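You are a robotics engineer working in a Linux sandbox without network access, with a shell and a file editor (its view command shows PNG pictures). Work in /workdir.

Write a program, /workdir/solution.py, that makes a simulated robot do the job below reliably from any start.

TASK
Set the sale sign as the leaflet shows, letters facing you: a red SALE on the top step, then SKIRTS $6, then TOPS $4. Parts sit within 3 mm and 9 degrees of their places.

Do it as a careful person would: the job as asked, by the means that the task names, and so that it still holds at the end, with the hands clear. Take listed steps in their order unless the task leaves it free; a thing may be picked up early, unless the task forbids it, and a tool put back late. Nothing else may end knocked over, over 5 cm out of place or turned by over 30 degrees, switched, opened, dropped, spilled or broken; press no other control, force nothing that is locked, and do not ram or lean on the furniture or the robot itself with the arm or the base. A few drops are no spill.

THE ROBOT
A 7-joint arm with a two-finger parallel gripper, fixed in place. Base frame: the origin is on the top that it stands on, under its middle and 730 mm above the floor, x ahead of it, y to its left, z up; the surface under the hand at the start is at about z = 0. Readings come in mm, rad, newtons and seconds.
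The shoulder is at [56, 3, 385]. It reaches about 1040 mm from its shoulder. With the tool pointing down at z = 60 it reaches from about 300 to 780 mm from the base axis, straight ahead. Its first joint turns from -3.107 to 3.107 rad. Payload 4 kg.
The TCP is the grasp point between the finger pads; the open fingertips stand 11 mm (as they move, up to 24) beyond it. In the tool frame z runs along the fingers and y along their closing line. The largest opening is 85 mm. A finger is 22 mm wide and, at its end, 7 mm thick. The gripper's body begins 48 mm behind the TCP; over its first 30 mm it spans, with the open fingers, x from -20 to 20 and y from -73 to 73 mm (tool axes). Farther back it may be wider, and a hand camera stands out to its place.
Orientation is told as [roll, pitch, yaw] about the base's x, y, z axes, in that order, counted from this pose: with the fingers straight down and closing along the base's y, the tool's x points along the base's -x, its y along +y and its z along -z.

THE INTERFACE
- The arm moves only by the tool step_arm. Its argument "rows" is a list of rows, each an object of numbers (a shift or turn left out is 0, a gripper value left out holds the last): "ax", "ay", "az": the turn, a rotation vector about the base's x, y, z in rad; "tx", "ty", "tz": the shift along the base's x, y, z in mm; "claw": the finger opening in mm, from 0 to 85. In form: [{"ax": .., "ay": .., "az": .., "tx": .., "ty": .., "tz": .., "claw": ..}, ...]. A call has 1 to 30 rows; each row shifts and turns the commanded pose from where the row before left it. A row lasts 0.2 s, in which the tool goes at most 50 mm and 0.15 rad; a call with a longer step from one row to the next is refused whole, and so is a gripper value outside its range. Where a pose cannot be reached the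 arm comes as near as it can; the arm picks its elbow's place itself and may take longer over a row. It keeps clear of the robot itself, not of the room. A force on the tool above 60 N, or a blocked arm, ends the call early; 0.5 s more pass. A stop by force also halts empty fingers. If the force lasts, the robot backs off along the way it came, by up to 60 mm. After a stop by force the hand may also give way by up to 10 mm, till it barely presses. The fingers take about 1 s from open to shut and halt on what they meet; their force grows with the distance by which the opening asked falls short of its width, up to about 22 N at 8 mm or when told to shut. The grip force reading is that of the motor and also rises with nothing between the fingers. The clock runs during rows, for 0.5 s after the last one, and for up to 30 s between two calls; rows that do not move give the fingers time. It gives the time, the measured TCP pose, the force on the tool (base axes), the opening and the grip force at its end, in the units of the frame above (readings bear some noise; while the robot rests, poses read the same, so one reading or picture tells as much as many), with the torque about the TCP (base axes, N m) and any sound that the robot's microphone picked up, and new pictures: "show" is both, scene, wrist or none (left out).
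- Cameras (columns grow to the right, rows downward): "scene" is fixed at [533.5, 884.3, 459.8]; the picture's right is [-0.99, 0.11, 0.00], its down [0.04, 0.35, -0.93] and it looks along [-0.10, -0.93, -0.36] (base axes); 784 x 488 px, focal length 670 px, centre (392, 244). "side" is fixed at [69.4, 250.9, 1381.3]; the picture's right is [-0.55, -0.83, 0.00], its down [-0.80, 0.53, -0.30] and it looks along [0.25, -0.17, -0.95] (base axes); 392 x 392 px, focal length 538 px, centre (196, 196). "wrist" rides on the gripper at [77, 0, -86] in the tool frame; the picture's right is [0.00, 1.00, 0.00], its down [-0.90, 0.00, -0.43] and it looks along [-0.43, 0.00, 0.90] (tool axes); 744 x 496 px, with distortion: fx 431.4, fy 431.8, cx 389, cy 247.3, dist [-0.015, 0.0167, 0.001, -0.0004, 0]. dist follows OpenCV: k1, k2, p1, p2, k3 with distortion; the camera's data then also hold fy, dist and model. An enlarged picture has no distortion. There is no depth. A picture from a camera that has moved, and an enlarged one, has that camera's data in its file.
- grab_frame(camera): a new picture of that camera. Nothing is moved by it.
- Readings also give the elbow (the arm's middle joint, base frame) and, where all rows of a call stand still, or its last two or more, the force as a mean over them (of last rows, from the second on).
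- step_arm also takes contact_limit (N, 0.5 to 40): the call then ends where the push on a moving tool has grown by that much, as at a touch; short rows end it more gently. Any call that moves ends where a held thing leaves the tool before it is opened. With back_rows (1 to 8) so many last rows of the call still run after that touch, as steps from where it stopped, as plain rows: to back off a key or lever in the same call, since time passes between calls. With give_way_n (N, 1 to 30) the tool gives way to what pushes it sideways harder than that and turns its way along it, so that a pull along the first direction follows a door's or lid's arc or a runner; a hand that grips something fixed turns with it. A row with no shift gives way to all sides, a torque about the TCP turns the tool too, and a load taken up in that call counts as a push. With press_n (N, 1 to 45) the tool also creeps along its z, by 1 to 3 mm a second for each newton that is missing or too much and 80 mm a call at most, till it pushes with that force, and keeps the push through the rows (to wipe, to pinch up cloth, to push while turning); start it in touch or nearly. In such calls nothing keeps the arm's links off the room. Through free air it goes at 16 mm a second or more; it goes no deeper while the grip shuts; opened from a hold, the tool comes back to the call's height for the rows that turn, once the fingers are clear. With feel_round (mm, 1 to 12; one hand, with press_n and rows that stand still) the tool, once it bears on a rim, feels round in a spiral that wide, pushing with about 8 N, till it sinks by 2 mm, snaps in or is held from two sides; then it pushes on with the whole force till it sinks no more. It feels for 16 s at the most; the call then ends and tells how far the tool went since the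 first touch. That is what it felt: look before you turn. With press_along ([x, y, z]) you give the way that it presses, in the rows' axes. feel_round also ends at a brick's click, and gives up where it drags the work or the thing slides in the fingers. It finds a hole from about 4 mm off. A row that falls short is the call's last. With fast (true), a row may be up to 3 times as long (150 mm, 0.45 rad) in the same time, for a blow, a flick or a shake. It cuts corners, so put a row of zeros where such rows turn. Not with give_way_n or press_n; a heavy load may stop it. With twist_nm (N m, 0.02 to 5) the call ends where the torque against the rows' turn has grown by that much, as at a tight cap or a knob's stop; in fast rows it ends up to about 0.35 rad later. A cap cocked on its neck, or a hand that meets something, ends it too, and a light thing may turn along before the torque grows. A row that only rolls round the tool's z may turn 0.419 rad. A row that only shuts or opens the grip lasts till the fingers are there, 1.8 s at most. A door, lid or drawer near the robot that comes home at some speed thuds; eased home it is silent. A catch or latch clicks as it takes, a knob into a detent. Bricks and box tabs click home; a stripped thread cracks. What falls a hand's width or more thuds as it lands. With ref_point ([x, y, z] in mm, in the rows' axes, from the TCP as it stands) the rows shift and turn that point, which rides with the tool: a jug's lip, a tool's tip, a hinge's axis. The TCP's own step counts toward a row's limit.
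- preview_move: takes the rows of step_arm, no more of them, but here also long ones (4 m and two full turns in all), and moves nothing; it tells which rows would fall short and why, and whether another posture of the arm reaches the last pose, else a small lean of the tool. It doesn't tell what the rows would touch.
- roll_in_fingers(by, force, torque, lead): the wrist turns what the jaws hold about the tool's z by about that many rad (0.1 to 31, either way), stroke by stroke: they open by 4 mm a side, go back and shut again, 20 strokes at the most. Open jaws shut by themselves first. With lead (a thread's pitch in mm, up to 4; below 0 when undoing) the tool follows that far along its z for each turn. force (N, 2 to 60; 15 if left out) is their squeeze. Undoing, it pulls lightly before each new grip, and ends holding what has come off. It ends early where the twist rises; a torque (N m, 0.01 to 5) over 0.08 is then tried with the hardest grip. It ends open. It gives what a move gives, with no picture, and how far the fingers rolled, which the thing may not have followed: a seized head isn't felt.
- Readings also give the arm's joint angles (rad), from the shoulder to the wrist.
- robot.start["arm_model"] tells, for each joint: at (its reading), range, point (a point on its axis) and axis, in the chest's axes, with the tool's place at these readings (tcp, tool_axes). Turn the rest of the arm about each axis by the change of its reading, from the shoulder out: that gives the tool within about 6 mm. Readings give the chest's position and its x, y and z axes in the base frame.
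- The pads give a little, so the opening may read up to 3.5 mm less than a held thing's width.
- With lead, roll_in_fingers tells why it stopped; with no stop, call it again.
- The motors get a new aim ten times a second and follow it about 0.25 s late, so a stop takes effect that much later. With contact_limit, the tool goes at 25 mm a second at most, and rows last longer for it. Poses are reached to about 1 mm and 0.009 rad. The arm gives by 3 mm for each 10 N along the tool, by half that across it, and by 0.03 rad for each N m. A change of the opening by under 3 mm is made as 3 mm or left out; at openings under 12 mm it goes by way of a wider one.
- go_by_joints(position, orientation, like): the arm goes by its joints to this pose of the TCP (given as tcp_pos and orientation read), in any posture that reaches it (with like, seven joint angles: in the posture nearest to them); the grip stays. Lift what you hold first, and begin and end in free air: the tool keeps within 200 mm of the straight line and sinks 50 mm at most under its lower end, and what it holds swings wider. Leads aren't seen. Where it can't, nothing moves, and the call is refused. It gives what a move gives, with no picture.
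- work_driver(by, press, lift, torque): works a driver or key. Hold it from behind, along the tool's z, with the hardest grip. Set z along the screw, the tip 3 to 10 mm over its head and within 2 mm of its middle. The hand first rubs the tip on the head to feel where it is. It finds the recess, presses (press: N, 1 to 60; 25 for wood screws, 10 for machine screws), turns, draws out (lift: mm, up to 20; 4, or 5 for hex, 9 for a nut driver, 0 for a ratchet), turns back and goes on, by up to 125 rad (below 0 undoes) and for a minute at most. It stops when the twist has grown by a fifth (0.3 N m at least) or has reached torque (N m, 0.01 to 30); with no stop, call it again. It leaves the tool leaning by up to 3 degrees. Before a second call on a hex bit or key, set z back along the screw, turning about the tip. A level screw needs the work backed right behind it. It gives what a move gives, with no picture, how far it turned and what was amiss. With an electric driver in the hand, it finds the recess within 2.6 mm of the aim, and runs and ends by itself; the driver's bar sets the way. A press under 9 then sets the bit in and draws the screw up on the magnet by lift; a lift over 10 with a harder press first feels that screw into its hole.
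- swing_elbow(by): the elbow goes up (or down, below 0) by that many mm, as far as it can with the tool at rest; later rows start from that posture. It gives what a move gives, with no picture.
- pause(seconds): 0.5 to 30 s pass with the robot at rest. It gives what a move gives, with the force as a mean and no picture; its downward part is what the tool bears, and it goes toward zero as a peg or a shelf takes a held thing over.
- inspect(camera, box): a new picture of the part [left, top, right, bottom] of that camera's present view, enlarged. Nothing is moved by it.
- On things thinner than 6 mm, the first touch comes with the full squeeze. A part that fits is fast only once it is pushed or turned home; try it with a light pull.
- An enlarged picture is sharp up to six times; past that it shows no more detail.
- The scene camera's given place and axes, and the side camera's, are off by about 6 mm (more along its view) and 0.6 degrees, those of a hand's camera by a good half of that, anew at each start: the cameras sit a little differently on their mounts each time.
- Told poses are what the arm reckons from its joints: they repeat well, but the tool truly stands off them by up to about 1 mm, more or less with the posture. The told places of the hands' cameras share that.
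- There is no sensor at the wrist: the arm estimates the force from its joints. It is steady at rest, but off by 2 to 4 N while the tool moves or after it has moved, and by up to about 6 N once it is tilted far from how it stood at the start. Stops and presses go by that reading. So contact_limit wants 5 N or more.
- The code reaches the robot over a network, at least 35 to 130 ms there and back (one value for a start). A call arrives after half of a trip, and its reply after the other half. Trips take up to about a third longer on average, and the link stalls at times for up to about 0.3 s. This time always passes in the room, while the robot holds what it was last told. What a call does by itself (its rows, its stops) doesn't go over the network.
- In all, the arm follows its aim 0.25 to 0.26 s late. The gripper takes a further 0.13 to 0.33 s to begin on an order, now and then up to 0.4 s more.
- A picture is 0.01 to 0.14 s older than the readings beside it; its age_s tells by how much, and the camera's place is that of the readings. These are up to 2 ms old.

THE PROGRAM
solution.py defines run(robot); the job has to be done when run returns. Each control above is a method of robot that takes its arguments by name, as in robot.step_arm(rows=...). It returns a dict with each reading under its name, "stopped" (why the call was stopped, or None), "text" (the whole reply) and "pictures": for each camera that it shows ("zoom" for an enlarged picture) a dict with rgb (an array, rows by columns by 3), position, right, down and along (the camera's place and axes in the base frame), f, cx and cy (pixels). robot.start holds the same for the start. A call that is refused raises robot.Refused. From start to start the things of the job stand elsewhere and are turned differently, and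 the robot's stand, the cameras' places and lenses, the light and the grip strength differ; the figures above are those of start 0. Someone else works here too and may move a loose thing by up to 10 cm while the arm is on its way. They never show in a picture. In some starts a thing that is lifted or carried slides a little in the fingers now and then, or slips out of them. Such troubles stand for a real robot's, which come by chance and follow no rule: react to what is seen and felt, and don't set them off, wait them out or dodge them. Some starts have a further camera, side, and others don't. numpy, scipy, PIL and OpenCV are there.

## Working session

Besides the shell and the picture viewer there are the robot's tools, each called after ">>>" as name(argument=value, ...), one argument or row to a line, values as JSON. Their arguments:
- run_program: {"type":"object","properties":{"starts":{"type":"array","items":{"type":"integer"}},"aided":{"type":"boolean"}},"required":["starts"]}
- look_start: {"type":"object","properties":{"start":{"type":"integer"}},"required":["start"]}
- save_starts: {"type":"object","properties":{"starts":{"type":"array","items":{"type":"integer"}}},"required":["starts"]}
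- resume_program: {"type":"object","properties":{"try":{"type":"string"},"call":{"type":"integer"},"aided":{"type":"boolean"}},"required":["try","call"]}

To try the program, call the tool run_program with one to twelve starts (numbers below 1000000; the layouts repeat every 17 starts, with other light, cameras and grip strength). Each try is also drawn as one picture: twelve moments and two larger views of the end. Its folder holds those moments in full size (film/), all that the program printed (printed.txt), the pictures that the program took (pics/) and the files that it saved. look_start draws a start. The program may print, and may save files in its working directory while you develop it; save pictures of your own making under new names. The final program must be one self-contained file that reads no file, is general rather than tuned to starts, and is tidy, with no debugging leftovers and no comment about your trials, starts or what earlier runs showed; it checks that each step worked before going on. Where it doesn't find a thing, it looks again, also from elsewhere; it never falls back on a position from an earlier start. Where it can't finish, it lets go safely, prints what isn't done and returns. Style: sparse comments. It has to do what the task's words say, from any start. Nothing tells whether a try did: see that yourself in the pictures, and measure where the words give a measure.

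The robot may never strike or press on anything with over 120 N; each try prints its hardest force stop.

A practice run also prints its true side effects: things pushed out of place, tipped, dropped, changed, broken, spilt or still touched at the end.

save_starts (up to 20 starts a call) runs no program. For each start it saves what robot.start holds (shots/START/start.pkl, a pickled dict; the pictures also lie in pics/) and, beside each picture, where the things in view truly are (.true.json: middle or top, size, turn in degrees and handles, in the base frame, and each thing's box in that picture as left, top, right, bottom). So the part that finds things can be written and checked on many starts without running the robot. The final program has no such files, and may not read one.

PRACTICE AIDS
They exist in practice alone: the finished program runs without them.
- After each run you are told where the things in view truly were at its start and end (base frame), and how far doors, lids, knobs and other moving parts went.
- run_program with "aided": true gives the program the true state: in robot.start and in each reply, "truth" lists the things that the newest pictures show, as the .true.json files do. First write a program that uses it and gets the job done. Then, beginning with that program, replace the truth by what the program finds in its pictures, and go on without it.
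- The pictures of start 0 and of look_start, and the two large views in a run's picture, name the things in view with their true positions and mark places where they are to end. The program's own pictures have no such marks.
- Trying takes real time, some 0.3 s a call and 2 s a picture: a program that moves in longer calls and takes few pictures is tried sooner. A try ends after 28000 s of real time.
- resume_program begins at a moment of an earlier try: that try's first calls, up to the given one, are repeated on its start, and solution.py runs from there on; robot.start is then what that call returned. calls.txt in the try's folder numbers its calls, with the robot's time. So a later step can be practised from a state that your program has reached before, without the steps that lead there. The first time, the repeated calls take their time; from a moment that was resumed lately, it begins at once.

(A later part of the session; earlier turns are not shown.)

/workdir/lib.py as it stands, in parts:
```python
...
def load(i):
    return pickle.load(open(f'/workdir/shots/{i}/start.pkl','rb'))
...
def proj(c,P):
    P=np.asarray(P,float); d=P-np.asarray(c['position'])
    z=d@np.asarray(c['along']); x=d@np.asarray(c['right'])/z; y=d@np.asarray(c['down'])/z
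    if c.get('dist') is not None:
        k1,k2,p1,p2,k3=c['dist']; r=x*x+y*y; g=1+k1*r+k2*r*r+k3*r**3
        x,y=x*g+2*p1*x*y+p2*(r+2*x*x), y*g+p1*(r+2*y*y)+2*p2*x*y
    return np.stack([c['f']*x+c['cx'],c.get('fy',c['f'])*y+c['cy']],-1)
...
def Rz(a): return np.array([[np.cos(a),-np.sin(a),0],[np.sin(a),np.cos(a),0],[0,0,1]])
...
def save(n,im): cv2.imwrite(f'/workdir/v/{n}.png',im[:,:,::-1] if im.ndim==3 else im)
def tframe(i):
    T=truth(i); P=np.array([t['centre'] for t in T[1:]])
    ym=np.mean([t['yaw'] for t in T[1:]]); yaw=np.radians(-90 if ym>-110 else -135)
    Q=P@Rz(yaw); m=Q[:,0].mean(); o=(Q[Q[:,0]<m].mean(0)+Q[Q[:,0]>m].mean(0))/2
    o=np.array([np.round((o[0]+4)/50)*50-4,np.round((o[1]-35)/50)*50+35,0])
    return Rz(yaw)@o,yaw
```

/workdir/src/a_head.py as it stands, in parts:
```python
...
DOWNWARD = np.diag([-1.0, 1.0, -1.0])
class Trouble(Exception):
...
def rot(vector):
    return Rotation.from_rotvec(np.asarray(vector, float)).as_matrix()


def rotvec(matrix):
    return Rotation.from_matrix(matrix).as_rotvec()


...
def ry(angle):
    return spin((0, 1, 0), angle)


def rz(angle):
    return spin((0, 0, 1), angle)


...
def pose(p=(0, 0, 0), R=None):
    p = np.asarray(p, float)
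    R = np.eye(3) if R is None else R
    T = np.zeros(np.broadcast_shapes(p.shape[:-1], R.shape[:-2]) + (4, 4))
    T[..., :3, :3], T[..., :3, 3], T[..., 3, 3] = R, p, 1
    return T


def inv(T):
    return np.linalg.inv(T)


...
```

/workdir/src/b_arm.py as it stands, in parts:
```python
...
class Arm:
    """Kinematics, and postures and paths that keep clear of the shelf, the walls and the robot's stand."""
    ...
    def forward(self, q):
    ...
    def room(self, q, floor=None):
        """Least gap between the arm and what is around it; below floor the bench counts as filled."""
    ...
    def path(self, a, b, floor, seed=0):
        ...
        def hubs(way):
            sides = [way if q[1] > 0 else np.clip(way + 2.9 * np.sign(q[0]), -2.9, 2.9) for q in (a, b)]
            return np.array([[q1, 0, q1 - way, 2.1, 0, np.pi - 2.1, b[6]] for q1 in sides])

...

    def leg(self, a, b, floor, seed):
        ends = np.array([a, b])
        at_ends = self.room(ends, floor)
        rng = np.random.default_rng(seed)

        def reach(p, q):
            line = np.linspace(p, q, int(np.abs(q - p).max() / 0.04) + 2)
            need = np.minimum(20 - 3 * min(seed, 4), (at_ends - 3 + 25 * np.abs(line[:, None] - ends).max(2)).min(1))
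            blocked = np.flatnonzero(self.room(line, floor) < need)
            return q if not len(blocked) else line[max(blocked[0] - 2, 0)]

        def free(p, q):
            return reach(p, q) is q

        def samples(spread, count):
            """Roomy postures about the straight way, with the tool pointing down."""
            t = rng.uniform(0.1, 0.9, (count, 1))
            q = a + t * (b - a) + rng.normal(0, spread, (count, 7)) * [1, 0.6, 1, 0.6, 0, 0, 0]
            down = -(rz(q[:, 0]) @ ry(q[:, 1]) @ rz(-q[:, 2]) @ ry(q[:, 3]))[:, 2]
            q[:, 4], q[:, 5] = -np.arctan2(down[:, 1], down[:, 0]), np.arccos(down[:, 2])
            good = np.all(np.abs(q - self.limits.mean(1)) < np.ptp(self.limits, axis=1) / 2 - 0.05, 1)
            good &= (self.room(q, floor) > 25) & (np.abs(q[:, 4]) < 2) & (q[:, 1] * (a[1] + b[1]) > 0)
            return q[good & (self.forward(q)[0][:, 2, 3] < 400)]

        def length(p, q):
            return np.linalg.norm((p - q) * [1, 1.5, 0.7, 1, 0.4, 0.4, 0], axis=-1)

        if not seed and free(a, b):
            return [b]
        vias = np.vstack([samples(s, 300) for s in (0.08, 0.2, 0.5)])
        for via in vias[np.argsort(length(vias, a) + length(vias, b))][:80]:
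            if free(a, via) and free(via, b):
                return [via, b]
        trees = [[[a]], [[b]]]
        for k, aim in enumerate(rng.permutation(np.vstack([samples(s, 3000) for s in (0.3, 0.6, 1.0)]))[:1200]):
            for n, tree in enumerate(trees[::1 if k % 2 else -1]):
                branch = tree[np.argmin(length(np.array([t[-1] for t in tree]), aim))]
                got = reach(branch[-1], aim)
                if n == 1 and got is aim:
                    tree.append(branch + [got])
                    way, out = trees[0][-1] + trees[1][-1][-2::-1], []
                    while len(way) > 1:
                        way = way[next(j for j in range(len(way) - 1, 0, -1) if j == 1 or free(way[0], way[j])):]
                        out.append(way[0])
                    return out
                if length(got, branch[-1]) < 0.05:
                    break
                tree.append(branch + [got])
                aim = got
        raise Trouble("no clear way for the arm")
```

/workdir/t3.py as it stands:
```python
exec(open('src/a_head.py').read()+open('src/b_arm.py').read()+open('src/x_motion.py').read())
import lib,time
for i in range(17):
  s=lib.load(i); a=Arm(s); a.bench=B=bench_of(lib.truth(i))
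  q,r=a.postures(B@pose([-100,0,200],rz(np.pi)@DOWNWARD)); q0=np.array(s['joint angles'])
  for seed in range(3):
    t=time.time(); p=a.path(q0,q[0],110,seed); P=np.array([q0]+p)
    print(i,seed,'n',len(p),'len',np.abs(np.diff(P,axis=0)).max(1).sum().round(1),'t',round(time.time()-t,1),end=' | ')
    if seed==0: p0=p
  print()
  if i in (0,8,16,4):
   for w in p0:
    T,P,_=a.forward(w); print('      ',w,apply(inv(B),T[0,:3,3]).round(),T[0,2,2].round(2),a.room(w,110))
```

```bash
cd /workdir; python3 - <<'E'
s=open('src/b_arm.py').read()
i=s.index("    def leg(")
s=s[:i]+'''    def leg(self, a, b, floor, seed):
        """Bends the straight way through a few waypoints until it has room, by the cross-entropy method."""
        ends = np.array([a, b])
        at_ends = self.room(ends, floor)
        rng = np.random.default_rng(seed)

        def lack(ways, count):
            t = np.linspace(0, 1, count)[:, None]
            line = (ways[:, :-1, None] * (1 - t) + ways[:, 1:, None] * t).reshape(-1, 7)
            need = np.minimum(22, (at_ends - 2 + 25 * np.abs(line[:, None] - ends).max(2)).min(1))
            return np.maximum(need - self.room(line, floor), 0).reshape(len(ways), -1)

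        def complete(vias):
            q = vias.reshape(-1, 7).copy()
            down = -(rz(q[:, 0]) @ ry(q[:, 1]) @ rz(-q[:, 2]) @ ry(q[:, 3]))[:, 2]
            q[:, 4], q[:, 5] = -np.arctan2(down[:, 1], down[:, 0]), np.arccos(down[:, 2])
            q = np.clip(q, self.limits[:, 0] + 0.08, self.limits[:, 1] - 0.08).reshape(vias.shape)
            return np.concatenate([np.tile(a, (len(q), 1, 1)), q, np.tile(b, (len(q), 1, 1))], 1)

        best = ends, lack(ends[None], 60).max() + (100 if seed else 0)
        for count, spread in ((1, 0.15), (2, 0.4), (2, 0.9), (3, 0.6), (3, 1.0), (3, 1.0)):
            if best[1] < 3:
                break
            mean = np.linspace(a, b, count + 2)[1:-1]
            width = spread * np.tile([1, 0.6, 1, 0.6, 0, 0, 0], (count, 1))
            for _ in range(6 * count + 2):
                vias = rng.normal(mean, width, (60 * count, count, 7))
                ways = complete(vias)
                short = lack(ways, 12)
                length = np.linalg.norm(np.diff(ways, axis=1)[..., :6], axis=2).sum(1)
                order = np.argsort(short.max(1) + 2 * short.mean(1) + 3 * length)[:8 * count]
                mean, width = vias[order].mean(0), 0.4 * width + 0.7 * vias[order].std(0)
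                worst = lack(ways[order[:1]], 40).max()
                if worst < best[1]:
                    best = ways[order[0]], worst
                if best[1] < 1:
                    break
        if best[1] > 14:
            raise Trouble("no clear way for the arm")
        return list(best[0][1:])


'''
open('src/b_arm.py','w').write(s)
E
cat src/a_head.py src/b_arm.py src/x_motion.py src/x_run1.py > solution.py; sed -i 's/print(i,seed,.n.,len(p),/print(i,seed,"room",a.room(np.vstack([np.linspace(u,v,30) for u,v in zip(P[:-1],P[1:])])[8:],110).min().round(),"n",len(p),/' t3.py; python3 t3.py
```

```text
0 0 room 19.0 n 3 len 5.9 t 0.0 | 0 1 room 15.0 n 5 len 5.9 t 0.1 | 0 2 room 21.0 n 5 len 5.9 t 0.1 | 
       [-2.32  0.   -2.9   2.1   0.    1.04 -1.49] [ -10. -210.  337.] -1.0 [31.07]
       [ 0.58  0.    0.    2.1   0.    1.04 -1.49] [  -8. -187.  337.] -1.0 [52.77]
       [ 0.99  1.14  1.58  1.88 -1.16  1.45 -1.49] [-100.   -0.  200.] -1.0 [81.]
1 0 room 59.0 n 1 len 3.8 t 0.0 | 1 1 room 38.0 n 2 len 3.8 t 0.0 | 1 2 room 63.0 n 2 len 3.8 t 0.0 | 
2 0 room 34.0 n 1 len 1.0 t 0.0 | 2 1 room 20.0 n 2 len 1.0 t 0.0 | 2 2 room 23.0 n 2 len 1.0 t 0.0 | 
3 0 room 26.0 n 1 len 0.8 t 0.0 | 3 1 room 7.0 n 2 len 0.8 t 0.0 | 3 2 room 7.0 n 2 len 0.8 t 0.0 | 
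4 0 room 22.0 n 3 len 6.3 t 0.6 | 4 1 room 33.0 n 3 len 6.2 t 0.6 | 4 2 room 37.0 n 3 len 6.7 t 0.6 | 
       [-1.41  1.3  -1.77  1.91  1.25  1.66  1.6 ] [154. 101. 226.] -1.0 [67.9]
       [ 1.7   0.88  1.67  1.67 -0.87  1.58  0.14] [-223. -322.  337.] -1.0 [22.3]
       [ 0.84  1.14  1.59  1.9  -1.16  1.45 -1.32] [-100.   -0.  200.] -1.0 [81.]
5 0 room 28.0 n 1 len 3.0 t 0.0 | 5 1 room 26.0 n 2 len 3.0 t 0.0 | 5 2 room 24.0 n 2 len 3.0 t 0.0 | 
6 0 room 38.0 n 1 len 0.8 t 0.0 | 6 1 room 25.0 n 2 len 0.8 t 0.0 | 6 2 room 22.0 n 2 len 0.8 t 0.0 | 
7 0 room 12.0 n 2 len 3.6 t 0.1 | 7 1 room 15.0 n 3 len 5.1 t 0.3 | 7 2 room 11.0 n 2 len 3.6 t 0.1 | 
8 0 room 22.0 n 5 len 8.0 t 0.3 | 8 1 room 26.0 n 6 len 8.1 t 0.4 | 8 2 room 24.0 n 6 len 8.0 t 0.3 | 
       [ 1.05 -0.37  1.82  2.45  0.87  0.47  1.71] [155.  11. 239.] -0.97 [37.6]
       [ 1.98 -0.09  2.26  2.45  0.17  0.42  0.37] [-35. -51. 250.] -0.98 [56.68]
       [ 2.9   0.    2.32  2.1   0.    1.04 -0.98] [-166. -259.  337.] -1.0 [31.42]
       [ 0.58  0.    0.    2.1   0.    1.04 -0.98] [-153. -242.  337.] -1.0 [52.52]
       [ 0.72  1.14  1.68  2.1  -1.14  1.45 -0.98] [-100.    0.  200.] -1.0 [81.]
9 0 room 31.0 n 1 len 1.6 t 0.0 | 9 1 room 14.0 n 2 len 1.6 t 0.0 | 9 2 room 14.0 n 2 len 1.6 t 0.0 | 
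10 0 room 38.0 n 4 len 8.3 t 8.0 | 10 1 room 34.0 n 4 len 6.7 t 5.8 | 10 2 room 42.0 n 4 len 7.2 t 8.0 | 
11 0 room 30.0 n 1 len 3.7 t 0.0 | 11 1 room 25.0 n 2 len 3.7 t 0.0 | 11 2 room 34.0 n 2 len 3.7 t 0.0 | 
12 0 room 33.0 n 1 len 1.1 t 0.0 | 12 1 room 20.0 n 2 len 1.1 t 0.0 | 12 2 room 23.0 n 2 len 1.1 t 0.0 | 
13 0 room 38.0 n 1 len 0.7 t 0.0 | 13 1 room 23.0 n 2 len 0.7 t 0.0 | 13 2 room 21.0 n 2 len 0.7 t 0.0 | 
14 0 room 25.0 n 3 len 5.8 t 0.8 | 14 1 room 24.0 n 3 len 5.9 t 0.7 | 14 2 room 22.0 n 3 len 5.9 t 0.7 | 
15 0 room 26.0 n 3 len 6.9 t 0.6 | 15 1 room 29.0 n 3 len 4.6 t 0.5 | 15 2 room 26.0 n 3 len 5.9 t 0.6 | 
16 0 room 15.0 n 6 len 7.4 t 0.6 | 16 1 room 13.0 n 6 len 6.5 t 0.7 | 16 2 room 14.0 n 6 len 7.2 t 0.4 | 
       [-1.72 -0.73 -1.67  2.45 -1.5   0.73 -1.91] [ 16.  51. 211.] -0.92 [47.]
       [-2.48 -0.02 -2.76  2.45 -0.01  0.54 -1.51] [ 60. -49. 253.] -0.99 [27.53]
       [-1.8   0.   -2.9   2.1   0.    1.04 -1.11] [-100. -173.  337.] -1.0 [25.14]
       [ 1.1   0.    0.    2.1   0.    1.04 -1.11] [ -92. -152.  337.] -1.0 [44.83]
       [ 1.21  0.58  0.64  2.19 -0.67  0.57 -1.11] [-84. -21. 157.] -1.0 [27.13]
       [ 1.62  1.14  1.67  2.08 -1.15  1.45 -1.11] [-100.   -0.  200.] -1.0 [37.6]
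```

```bash
cd /workdir; sed -i 's/\[q1, 0, q1 - way, 2.1, 0, np.pi - 2.1, b\[6\]\]/[q1, 0, q1 - way, 2.35, 0, np.pi - 2.35, b[6]]/' src/b_arm.py; cat src/a_head.py src/b_arm.py src/x_motion.py src/x_run1.py > solution.py; python3 t3.py | grep -E "^(0|8|16) "
```

```text
0 0 room 20.0 n 3 len 5.9 t 0.0 | 0 1 room 20.0 n 5 len 5.9 t 0.0 | 0 2 room 15.0 n 5 len 5.9 t 0.0 | 
8 0 room 22.0 n 4 len 8.0 t 0.1 | 8 1 room 28.0 n 6 len 8.6 t 0.3 | 8 2 room 22.0 n 5 len 8.0 t 0.2 | 
16 0 room 20.0 n 6 len 7.3 t 0.5 | 16 1 room 12.0 n 6 len 7.3 t 0.5 | 16 2 room 11.0 n 6 len 7.1 t 0.4 | 
```

>>> run_program(
  starts=[0],
  aided=true,
)

```text
start 0: the program ran to its end; ended at 146 s after 113 calls; force stops 0; side effects: none; picture: runs/008_start0/film.png
truly, at the start (base frame, mm): sign block middle [366.0, 34.0, 28.0], turned -141.0 degrees; letter tile middle [172.0, -149.0, 27.0], turned -135.0 degrees; letter tile middle [213.0, -190.0, 27.0], turned -135.0 degrees; letter tile middle [183.0, -220.0, 27.0], turned -135.0 degrees; letter tile middle [254.0, -231.0, 27.0], turned -135.0 degrees; letter tile middle [679.0, 197.0, 27.0], turned -134.0 degrees; letter tile middle [667.0, 268.0, 27.0], turned -134.0 degrees; letter tile middle [709.0, 228.0, 27.0], turned -134.0 degrees; letter tile middle [566.0, 247.0, 27.0], turned -134.0 degrees; letter tile middle [111.0, -210.0, 27.0], turned -135.0 degrees; letter tile middle [536.0, 216.0, 27.0], turned -134.0 degrees; price tile middle [244.0, -159.0, 27.0], turned -135.0 degrees; price tile middle [578.0, 176.0, 27.0], turned -134.0 degrees; letter tile middle [649.0, 166.0, 27.0], turned -134.0 degrees; letter tile middle [203.0, -118.0, 27.0], turned -135.0 degrees; letter tile middle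 [224.0, -261.0, 27.0], turned -135.0 degrees
truly, at the end (base frame, mm): sign block middle [366.0, 34.0, 28.0], turned -141.0 degrees; letter tile middle [172.0, -149.0, 27.0], turned -135.0 degrees; letter tile middle [213.0, -190.0, 27.0], turned -135.0 degrees; letter tile middle [183.0, -220.0, 27.0], turned -135.0 degrees; letter tile middle [254.0, -231.0, 27.0], turned -135.0 degrees; letter tile middle [679.0, 197.0, 27.0], turned -134.0 degrees; letter tile middle [667.0, 268.0, 27.0], turned -134.0 degrees; letter tile middle [709.0, 228.0, 27.0], turned -134.0 degrees; letter tile middle [566.0, 247.0, 27.0], turned -134.0 degrees; letter tile middle [111.0, -210.0, 27.0], turned -135.0 degrees; letter tile middle [536.0, 216.0, 27.0], turned -134.0 degrees; price tile middle [244.0, -159.0, 27.0], turned -135.0 degrees; price tile middle [578.0, 176.0, 27.0], turned -134.0 degrees; letter tile middle [649.0, 166.0, 27.0], turned -134.0 degrees; letter tile middle [203.0, -118.0, 27.0], turned -135.0 degrees; letter tile middle [224.0, -261.0, 27.0], turned -135.0 degrees
 one
288 20 ERR unreachable
330 20 q [-0.72  1.24  1.35  2.51 -1.28  1.42  0.77] err (np.float64(0.31174618988004527), np.float64(0.006874338048987536)) [52.34]
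    would fall short: row 4, 5 (row 4: the arm would meet the robot's body; short by 5.0 mm and 0.0 rad; no clear posture reaches the last pose from here; it does with the tool turned by [0.0, 0.262, 0.07] rad about the base axes)
330 15 ERR unreachable
244 -35 q [ 0.78  1.26  1.16  2.48 -1.08  0.68 -1.1 ] err (np.float64(0.16233438134272155), np.float64(0.00514660727338192)) [62.53]
    every row is in reach
posture off [-0.19 -0.27 -0.39 -0.01  0.27 -0.4  -0.38]
244 -30 q [ 0.56  1.    0.87  2.52 -0.97  0.35 -1.23] err (np.float64(0.6365514921169164), np.float64(0.007636316013647596)) [43.63]
    every row is in reach
244 -25 ERR unreachable
posture off [-0.   -0.04 -0.04 -0.    0.02 -0.05 -0.02]
(0.8 0.1 0.2) (-0.8 0.2 -0.1) (0.2 -0.1 0.0) (0.1 -0.1 0.0) (0.1 0.0 0.0) (0.1 0.0 0.0) (-0.5 -0.5 -0.6) (-0.3 -0.3 -0.3) (-0.2 -0.1 0.0) [1.0, 0.2, 1.1]
posture off [-0.   -0.04 -0.05 -0.    0.03 -0.05 -0.02]
(0.1 0.3 0.4) (0.2 -0.2 0.0) (0.2 -0.1 0.0) (0.2 -0.1 0.0) (-0.8 0.1 0.0) (0.2 0.1 0.1) (-0.1 0.0 -0.5) (-0.0 -0.1 -0.1) (-0.0 -0.6 -0.3) [1.7, 1.5, 0.5]
posture off [-0.   -0.05 -0.04 -0.    0.02 -0.06 -0.02]
(0.7 -0.1 0.0) (-0.5 -0.2 -0.2) (-0.4 -0.2 -0.1) (0.7 0.8 -0.1) (-0.9 0.0 0.0) (0.3 0.0 0.1) (0.3 0.1 0.1) (0.2 0.0 0.8) (0.1 0.0 0.6) [0.9, 0.3, 1.9]
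posture off [-0.   -0.04 -0.05 -0.    0.03 -0.06 -0.02]
(0.1 0.3 0.8) (0.2 -0.8 -0.4) (0.2 0.5 -0.4) (-1.0 0.5 -0.3) (-0.0 -0.7 0.8) (0.2 0.7 -0.4) (0.1 0.2 -0.6) (0.2 0.2 -0.7) (0.3 0.3 -0.5) [0.6, 0.2, 0.4]
posture off [-0.01 -0.05 -0.05 -0.    0.03 -0.06 -0.02]
(0.0 0.2 0.4) (-0.2 0.1 0.0) (-0.2 0.1 0.0) (-0.2 0.1 0.0) (0.9 -0.1 0.2) (-0.2 0.1 -0.9) (-0.3 -0.0 0.0) (-0.5 -0.0 -0.7) (-0.4 -0.4 -0.6) [0.4, 1.1, -0.2]
posture off [ 0.01 -0.04 -0.03  0.    0.01 -0.05 -0.02]
(-0.3 0.1 0.2) (-0.3 0.1 0.0) (0.9 -0.2 0.1) (-0.3 -0.1 -0.1) (-0.1 0.0 0.0) (-0.2 0.0 0.0) (-0.1 0.1 0.0) (0.1 -0.1 -0.3) (-0.2 -0.3 -0.2) [1.1, 1.1, 0.8]
posture off [ 0.   -0.04 -0.03 -0.    0.01 -0.05 -0.02]
(0.1 0.6 0.2) (0.0 -0.3 0.3) (0.2 -0.2 -0.7) (0.2 -0.1 0.3) (0.2 -0.2 0.2) (-1.3 -0.1 -0.5) (-0.6 0.5 -0.4) (-0.8 0.5 -0.5) (-0.9 0.3 -0.2) [0.5, 0.6, -0.1]
posture off [ 0.   -0.04 -0.03  0.    0.01 -0.05 -0.01]
(0.1 0.5 0.3) (0.0 -0.6 -0.1) (0.0 -0.5 -0.1) (0.1 0.5 0.1) (0.0 0.5 0.1) (-0.1 -0.6 -0.1) (-0.5 -0.6 -0.6) (-0.3 -0.6 -0.1) (-0.7 -0.7 0.0) [1.2, 1.2, 0.2]
```

```bash
cd /workdir; head -12 runs/008_start0/printed.txt | cut -c1-330; python3 -c "
from lib import *
d='runs/008_start0/'
def g(n,c='wrist'): return pickle.load(open(d+n+'.pkl','rb'))['r']['pictures'][c]
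save('r',np.vstack([np.hstack([cv2.resize(g(n,c)['rgb'],(744,496)) for n,c in r]) for r in ((('h288','wrist'),('s288','zoom')),(('h244','wrist'),('s244','zoom')))]))
"
```

```text
posture off [ 0.22 -0.01  0.22 -0.   -0.   -0.    0.  ]
posture off [-0.72  0.   -0.69  0.    0.01  0.    0.03]
posture off [-0.66  0.02 -0.66 -0.01  0.02 -0.   -0.01]
23.3 [ 0.75  1.1   1.78  2.33 -1.08  1.4  -0.77]
posture off [ 0.02 -0.05 -0.04 -0.    0.   -0.07 -0.04]
posture off [-0.   -0.04 -0.04  0.   -0.   -0.06 -0.02]
posture off [-0.01 -0.05 -0.04  0.   -0.   -0.06 -0.02]
288 30 q [-0.79  1.23  1.21  2.5  -1.24  1.44  0.76] err (np.float64(0.30984382436581165), np.float64(0.004302709472535478)) [35.1]
    would fall short: row 1, 2, 3, 4, 5 (row 1: the arm would meet the robot's body; short by 9.0 mm and 0.0 rad; no clear posture reaches the last pose from here; it does with the tool turned by [0.314, 0.314, 0.262] rad about the base axes)
STOP the arm was blocked; the commanded pose is now the measured one
posture off [ 0.49  0.29  0.94 -0.05  0.19  0.81  0.18]
288 25 q [-0.8   1.06  1.23  2.48 -1.06  1.36  0.66] err (np.float64(40.65131764773387), np.float64(0.11672713100750706)) [0.74]
```

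View /workdir/v/r.png

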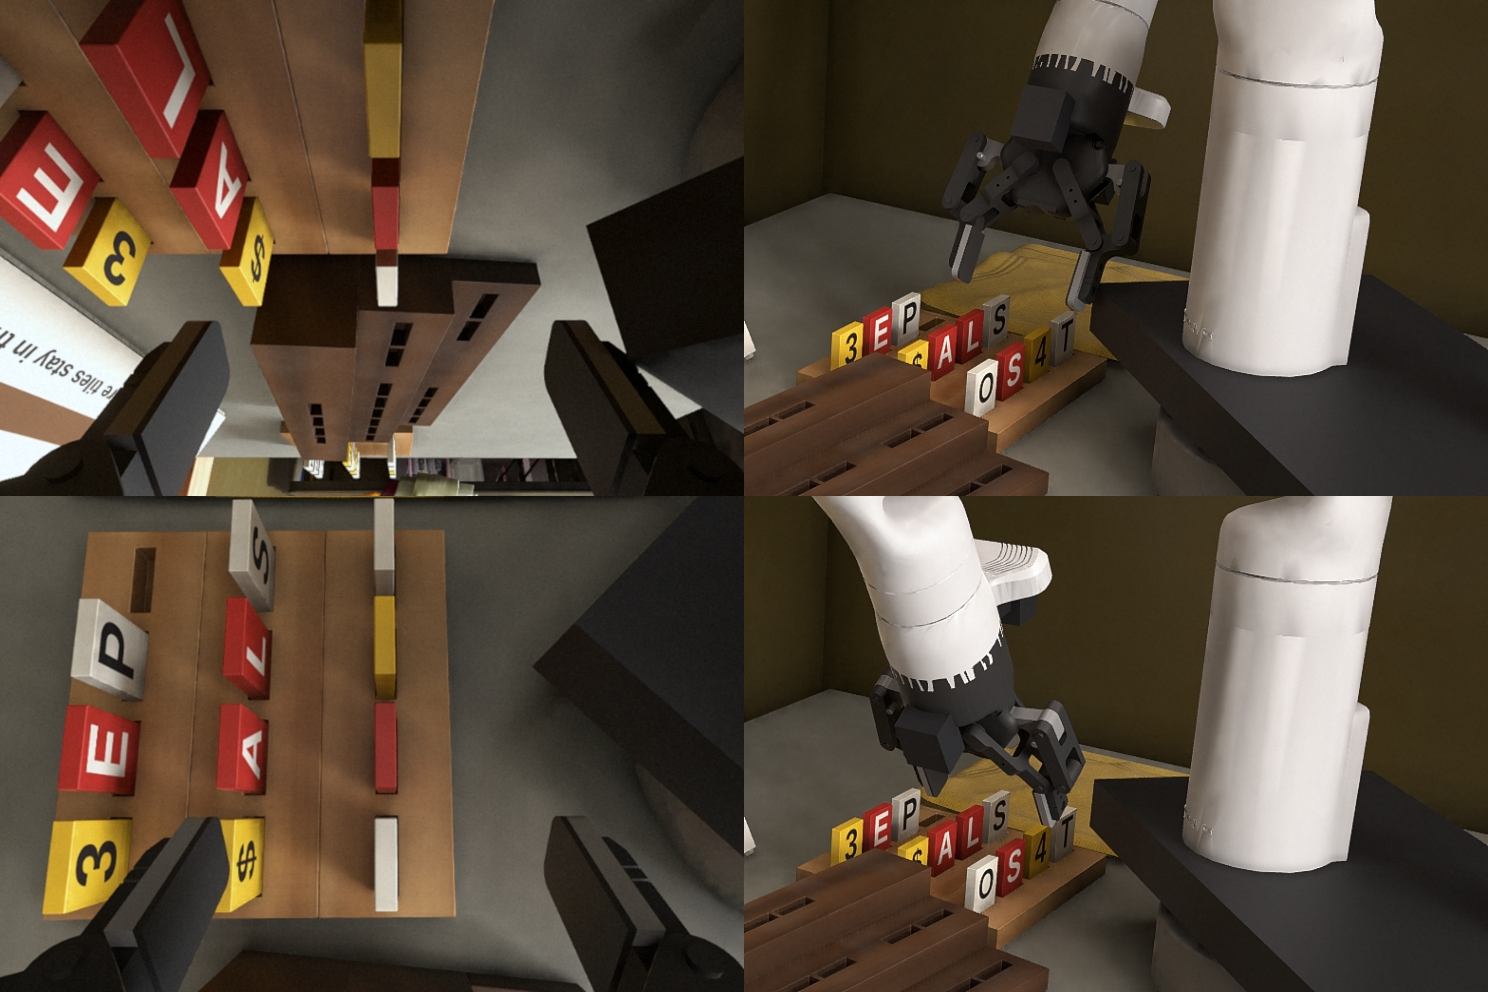

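```bash
cd /workdir; python3 - <<'E'
exec(open('src/a_head.py').read()+open('src/b_arm.py').read()+open('src/x_motion.py').read())
import lib,glob
np.set_printoptions(precision=4)
def tool(r): return pose(r['tcp_pos'],Rotation.from_euler('xyz',r['orientation']).as_matrix()@DOWNWARD)
def cam(c): return pose(c['position'],Rotation.from_matrix(np.array([c['right'],c['down'],c['along']]).T).as_matrix())
for i in range(5):
    s=lib.load(i); M=inv(tool(s))@cam(s['pictures']['wrist']); c=s['pictures']['wrist']; print(M[:3,3],rotvec(M[:3,:3]),c['f'],c['cx'],c['cy'],c['dist'])
a=Arm(lib.load(5))
for f in sorted(glob.glob('runs/004_start5/a*.pkl')):
    d=pickle.load(open(f,'rb')); T=tool(d['last']); M=inv(T)@cam(d['r']['pictures']['wrist']); F=a.forward(d['last']['joint angles'])[0][0]
    print(f[-7:],M[:3,3].round(2),rotvec(M[:3,:3]),'tcp',d['last']['tcp_pos'],d['last']['orientation'],'fk',(F[:3,3]-T[:3,3]).round(1),(rotvec(F[:3,:3]@T[:3,:3].T)*1000).round(1), (T[:3,3]-142*T[:3,2]).round(1))
E
```

```text
[ 76.5275   0.0811 -86.1536] [-0.3491 -0.3489  1.5426] 431.4 389.0 247.3 [-0.015   0.0167  0.001  -0.0004  0.    ]
[ 76.4272  -0.5271 -86.4543] [-0.3463 -0.3472  1.5419] 431.4 389.0 247.3 [-0.015   0.0167  0.001  -0.0004  0.    ]
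[ 77.273    0.     -86.4456] [-0.35   -0.35    1.5427] 431.4 389.0 247.3 [-0.015   0.0167  0.001  -0.0004  0.    ]
[ 77.2274  -0.0727 -86.3547] [-0.3482 -0.3486  1.5408] 431.4 389.0 247.3 [-0.015   0.0167  0.001  -0.0004  0.    ]
[ 76.801    0.4464 -86.4   ] [-0.3494 -0.3503  1.5397] 431.4 389.0 247.3 [-0.015   0.0167  0.001  -0.0004  0.    ]
/a0.pkl [ 77.15   0.38 -86.41] [-0.3462 -0.3491  1.5428] tcp [346.3, 512.3, 157.1] [0.002, -0.004, 1.576] fk [ 0.  -0.1  0.4] [ 0.1 -1.2 -0.6] [346.6 511.7 299.1]
/a1.pkl [ 77.03   0.15 -86.36] [-0.3482 -0.3485  1.5432] tcp [389.0, 157.2, 169.9] [-0.005, -0.002, 1.59] fk [ 0.4 -0.2 -0.1] [-1.5 -0.4 -2.1] [388.3 156.9 311.9]
a10.pkl [ 77.33   0.08 -86.36] [-0.3493 -0.3487  1.5437] tcp [438.4, 214.5, 131.8] [-0.002, -0.002, 1.587] fk [ 0.1 -0.2  0.1] [-0.2  0.7 -0.9] [438.1 214.2 273.8]
/a2.pkl [ 77.31  -0.03 -86.2 ] [-0.3481 -0.3496  1.5415] tcp [393.9, -122.2, 150.3] [-0.003, 0.0, 1.588] fk [ 0.5 -0.4 -0. ] [ 0.3 -2.2  0.6] [ 393.5 -122.2  292.3]
/a3.pkl [ 77.4   -0.02 -86.4 ] [-0.3486 -0.3491  1.5427] tcp [346.0, 512.2, 77.0] [0.002, 0.0, 1.567] fk [ 0.1 -0.2 -0. ] [ 0.8  0.5 -2.3] [346.3 512.2 219. ]
/a4.pkl [ 77.2    0.45 -86.3 ] [-0.3476 -0.3502  1.5418] tcp [345.8, 512.0, 42.4] [0.004, 0.0, 1.567] fk [0.4 0.2 0.6] [ 1.1 -2.3 -0.3] [346.4 512.  184.4]
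/a5.pkl [ 77.     0.25 -86.3 ] [-0.3475 -0.35    1.5422] tcp [345.8, 511.8, 43.4] [0.004, 0.0, 1.567] fk [-1.3  0.2 -0.2] [0.1 0.  0.2] [346.4 511.8 185.4]
/a6.pkl [ 77.    -0.32 -86.1 ] [-0.3489 -0.3485  1.5421] tcp [345.8, 511.7, 63.0] [0.002, 0.0, 1.567] fk [ 0.  -0.1 -0.2] [-0.5  1.4 -1.3] [346.1 511.7 205. ]
/a7.pkl [ 77.2   -0.02 -86.1 ] [-0.3483 -0.3491  1.5425] tcp [345.6, 511.6, 157.1] [0.002, 0.0, 1.567] fk [0.6 0.2 0.3] [ 1.1 -0.2 -0.6] [345.9 511.6 299.1]
/a8.pkl [ 76.9    0.35 -86.  ] [-0.3494 -0.3507  1.5438] tcp [438.0, 213.8, 99.7] [0.0, 0.0, 1.587] fk [ 0.2 -0.3  0.2] [ 0.8 -0.5 -2.7] [438.  213.8 241.7]
/a9.pkl [ 77.13   0.27 -86.45] [-0.3474 -0.3495  1.5426] tcp [437.9, 214.4, 83.1] [0.002, -0.002, 1.585] fk [-0.3  0.5  0.1] [0.8 0.  0.8] [438.2 214.1 225.1]
```

```bash
cd /workdir; python3 - <<'E'
exec(open('src/a_head.py').read()+open('src/b_arm.py').read()+open('src/x_motion.py').read())
import lib,glob
np.set_printoptions(precision=4)
def tool(r): return pose(r['tcp_pos'],Rotation.from_euler('xyz',r['orientation']).as_matrix()@DOWNWARD)
def cam(c): return pose(c['position'],Rotation.from_matrix(np.array([c['right'],c['down'],c['along']]).T).as_matrix())
L=[]
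for i in range(17):
    s=lib.load(i); M=inv(tool(s))@cam(s['pictures']['wrist']); L.append(np.r_[M[:3,3],rotvec(M[:3,:3])])
print(np.mean(L,0),np.std(L,0))
m=np.mean(L,0); M=pose(m[:3],rot(m[3:])); print(M)
for i in range(6):
    s=lib.load(i); a=Arm(s); M2=inv(a.tool)@cam(s['pictures']['wrist']); print('model',M2[:3,3],rotvec(M2[:3,:3]))
for k in range(11):
    d=pickle.load(open(f'runs/004_start5/a{k}.pkl','rb')); T=cam(d['r']['pictures']['wrist'])@inv(M)
    print(k,T[:3,3].round(2),Rotation.from_matrix(T[:3,:3]@DOWNWARD).as_euler('xyz'),'tcp',d['last']['tcp_pos'],d['last']['orientation'],d['r']['pictures']['wrist']['age_s'])
E
```

```text
[ 76.7787   0.0431 -86.2984  -0.3487  -0.3485   1.5421] [0.3368 0.3121 0.1388 0.0011 0.0009 0.0011]
[[  0.0005  -0.9028  -0.43    76.7787]
 [  1.       0.0004   0.0003   0.0431]
 [ -0.0001  -0.43     0.9028 -86.2984]
 [  0.       0.       0.       1.    ]]
model [ 76.6357   0.4443 -86.1462] [-0.3484 -0.3497  1.5421]
model [ 76.6012  -0.2929 -86.2694] [-0.3477 -0.3475  1.5425]
model [ 77.1208  -0.199  -86.292 ] [-0.3501 -0.3489  1.5425]
model [ 77.0703   0.2331 -86.4161] [-0.348  -0.3496  1.5413]
model [ 76.4716   0.4849 -86.4462] [-0.3492 -0.3496  1.5408]
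model [ 76.7797  -0.1625 -86.0079] [-0.3493 -0.3492  1.5428]
0 [346.21 511.81 157.11] [ 0.0001 -0.0027  1.575 ] tcp [346.3, 512.3, 157.1] [0.002, -0.004, 1.576] 0.04
1 [388.99 156.91 169.93] [-0.0051 -0.0016  1.5888] tcp [389.0, 157.2, 169.9] [-0.005, -0.002, 1.59] 0.024
2 [ 394.07 -122.69  150.23] [-0.0042 -0.0004  1.5882] tcp [393.9, -122.2, 150.3] [-0.003, 0.0, 1.588] 0.032
3 [346.15 511.61  77.13] [ 0.0017 -0.0003  1.5662] tcp [346.0, 512.2, 77.0] [0.002, 0.0, 1.567] 0.043
4 [345.56 511.61  42.43] [ 0.0022 -0.0004  1.5668] tcp [345.8, 512.0, 42.4] [0.004, 0.0, 1.567] 0.035
5 [345.77 511.59  43.42] [ 0.0024 -0.0002  1.5665] tcp [345.8, 511.8, 43.4] [0.004, 0.0, 1.567] 0.034
6 [346.16 511.49  62.81] [ 0.002  -0.0001  1.567 ] tcp [345.8, 511.7, 63.0] [0.002, 0.0, 1.567] 0.043
7 [345.76 511.19 156.91] [ 0.0014 -0.0002  1.5664] tcp [345.6, 511.6, 157.1] [0.002, 0.0, 1.567] 0.042
8 [437.91 213.82  99.53] [-0.0006 -0.0017  1.5849] tcp [438.0, 213.8, 99.7] [0.0, 0.0, 1.587] 0.032
9 [437.86 214.03  83.24] [ 0.0006 -0.0018  1.5841] tcp [437.9, 214.4, 83.1] [0.002, -0.002, 1.585] 0.051
10 [438.44 213.98 131.89] [-0.0015 -0.0024  1.5854] tcp [438.4, 214.5, 131.8] [-0.002, -0.002, 1.587] 0.042
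```

```bash
cd /workdir; cat >> lib.py <<'E'
GRID=[(1,1,0),(1,1,1),(1,2,1),(1,1,2),(0,1,2),(0,0,1),(0,0,2),(0,2,0),(1,3,0),(0,3,0),(1,0,1),(0,3,1),(0,2,2),(1,0,0),(1,2,2)]
LAYOUT=[['wC','y$','wR','wS','wK','y5','wN','y6','wI','wS','wT',None],['wO','rS','y4','wT','y$','rA','rL','wS','y3','rE','wP',None]]
def P4(p,yaw):
    T=np.eye(4); T[:3,:3]=Rz(yaw); T[:2,3]=p[:2]; return T
def true_poses(T):
    out=[P4(T[0]['centre'],np.radians(T[0]['yaw']))]
    for r in (0,1):
        A=np.array([[43*(g[1]-1.5),58*(g[2]-1)] for g in GRID if g[0]==r]); B=np.array([t['centre'][:2] for t,g in zip(T[1:],GRID) if g[0]==r])
        a=A-A.mean(0); b=B-B.mean(0); yaw=np.arctan2((a[:,0]*b[:,1]-a[:,1]*b[:,0]).sum(),(a*b).sum())
        out.append(P4(B.mean(0)-Rz(yaw)[:2,:2]@A.mean(0),yaw))
    return out
def tp(i): return true_poses(json.load(open(f'/workdir/shots/{i}/pics/000_scene.true.json'))['things'])
E
python3 - <<'E'
from lib import *
np.set_printoptions(precision=2,suppress=True,linewidth=220)
rng=np.random.default_rng(0)
def samp(c,T,P):
    uv=proj(c,P@T[:3,:3].T+T[:3,3]).round().astype(int); h,w=c['rgb'].shape[:2]; ok=(uv[:,0]>=0)&(uv[:,0]<w)&(uv[:,1]>=0)&(uv[:,1]<h)
    return c['rgb'][uv[ok,1],uv[ok,0]].astype(float)
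for i in range(17):
    B,L,R=tp(i); o,yaw=tframe(i); W=P4(o,yaw); s=load(i)
    c=s['pictures']['scene']
    def u(a,b): return rng.uniform(a,b,(400,3))
    g=np.median(samp(c,W,u([-400,-300,0],[0,-150,0])),0)
    def f(x): 
        m=np.median(x,0)/g; return np.array([m.mean(),np.log(m[0]/m[1]),np.log(m[1]/m[2])])
    M=np.linalg.inv(W)
    print(i,g,'block',f(samp(c,B,u([-150,-20,36],[150,20,36]))),'rackL',f(samp(c,L,u([-80,-85,16],[80,-70,16]))),'rackR',f(samp(c,R,u([-85,-85,16],[0,-70,16]))),'wall',f(c['rgb'][20:60,150:200].reshape(-1,3)),'cloth',f(samp(c,W,u([470,-20,5],[540,50,5]))),(M@L)[:2,3].round(),(M@R)[:2,3].round())
E
```

```text
0 [160.  154.  140.5] block [0.35 0.34 0.24] rackL [1.05 0.26 0.37] rackR [0.62 0.34 0.4 ] wall [0.5  0.12 0.42] cloth [0.56 0.21 0.63] [-293.   -2.] [309.  -0.]
1 [143.5 141.  135. ] block [0.37 0.27 0.17] rackL [0.96 0.25 0.33] rackR [0.75 0.3  0.38] wall [0.34 0.11 0.38] cloth [0.69 0.2  0.66] [-307.   -1.] [309.   0.]
2 [180. 171. 156.] block [0.3  0.29 0.19] rackL [0.85 0.27 0.35] rackR [0.74 0.26 0.36] wall [0.25 0.16 0.52] cloth [0.86 0.16 0.54] [-307.   -1.] [299.  -6.]
3 [157. 149. 135.] block [0.33 0.28 0.17] rackL [0.8  0.29 0.39] rackR [0.77 0.27 0.36] wall [0.15 0.19 0.72] cloth [0.83 0.16 0.6 ] [-295.    4.] [309.  -0.]
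4 [158. 152. 142.] block [0.34 0.32 0.22] rackL [0.84 0.29 0.38] rackR [0.61 0.31 0.4 ] wall [0.49 0.11 0.42] cloth [0.65 0.21 0.64] [-298.   -1.] [309.  -0.]
5 [205. 190. 168.] block [0.37 0.29 0.17] rackL [0.86 0.25 0.35] rackR [0.85 0.25 0.36] wall [0.29 0.14 0.52] cloth [0.97 0.13 0.58] [-293.   10.] [304.  -8.]
6 [189. 186. 179.] block [0.27 0.34 0.23] rackL [0.88 0.25 0.32] rackR [0.52 0.31 0.37] wall [0.31 0.11 0.38] cloth [0.7  0.17 0.65] [-294.   -5.] [310.   0.]
7 [203. 191. 169.] block [0.25 0.37 0.32] rackL [0.66 0.27 0.37] rackR [0.25 0.29 0.4 ] wall [0.24 0.11 0.35] cloth [0.75 0.13 0.54] [-290.    5.] [298. -18.]
8 [230. 227. 214.] block [0.23 0.36 0.25] rackL [0.9  0.13 0.19] rackR [0.46 0.38 0.61] wall [0.28 0.08 0.38] cloth [0.68 0.15 0.56] [-303.    7.] [309.   0.]
9 [182. 177. 162.] block [0.33 0.28 0.18] rackL [0.84 0.27 0.34] rackR [0.74 0.25 0.31] wall [0.2  0.13 0.6 ] cloth [0.87 0.15 0.54] [-300.   -5.] [307. -22.]
10 [211. 201. 182.] block [0.38 0.27 0.14] rackL [0.7  0.24 0.33] rackR [0.46 0.22 0.3 ] wall [0.21 0.14 0.39] cloth [0.72 0.15 0.56] [-304.   -1.] [309.  -0.]
11 [140. 134. 125.] block [0.29 0.31 0.25] rackL [0.89 0.17 0.32] rackR [0.38 0.34 0.78] wall [0.38 0.09 0.34] cloth [0.78 0.16 0.64] [-302.   -5.] [309. -24.]
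12 [167. 159. 145.] block [0.28 0.33 0.27] rackL [0.75 0.27 0.34] rackR [0.32 0.32 0.44] wall [0.16 0.18 0.5 ] cloth [0.8  0.15 0.57] [-289.    6.] [310.   0.]
13 [177. 168. 154.] block [0.3  0.28 0.17] rackL [0.81 0.27 0.39] rackR [0.51 0.31 0.37] wall [0.17 0.18 0.57] cloth [0.82 0.15 0.53] [-301.    6.] [301. -12.]
14 [147. 138. 125.] block [0.3  0.33 0.29] rackL [0.93 0.27 0.35] rackR [0.37 0.35 0.5 ] wall [0.67 0.09 0.35] cloth [0.78 0.16 0.56] [-299.    7.] [310.   0.]
15 [251. 232. 204.] block [0.32 0.28 0.19] rackL [0.8  0.19 0.29] rackR [0.64 0.25 0.22] wall [0.24 0.1  0.33] cloth [0.8  0.13 0.58] [-291.   -0.] [309.   0.]
16 [184. 178. 162.] block [0.27 0.33 0.22] rackL [0.86 0.24 0.3 ] rackR [0.57 0.3  0.37] wall [0.33 0.13 0.44] cloth [0.79 0.17 0.65] [-296.   -4.] [310.   0.]
```

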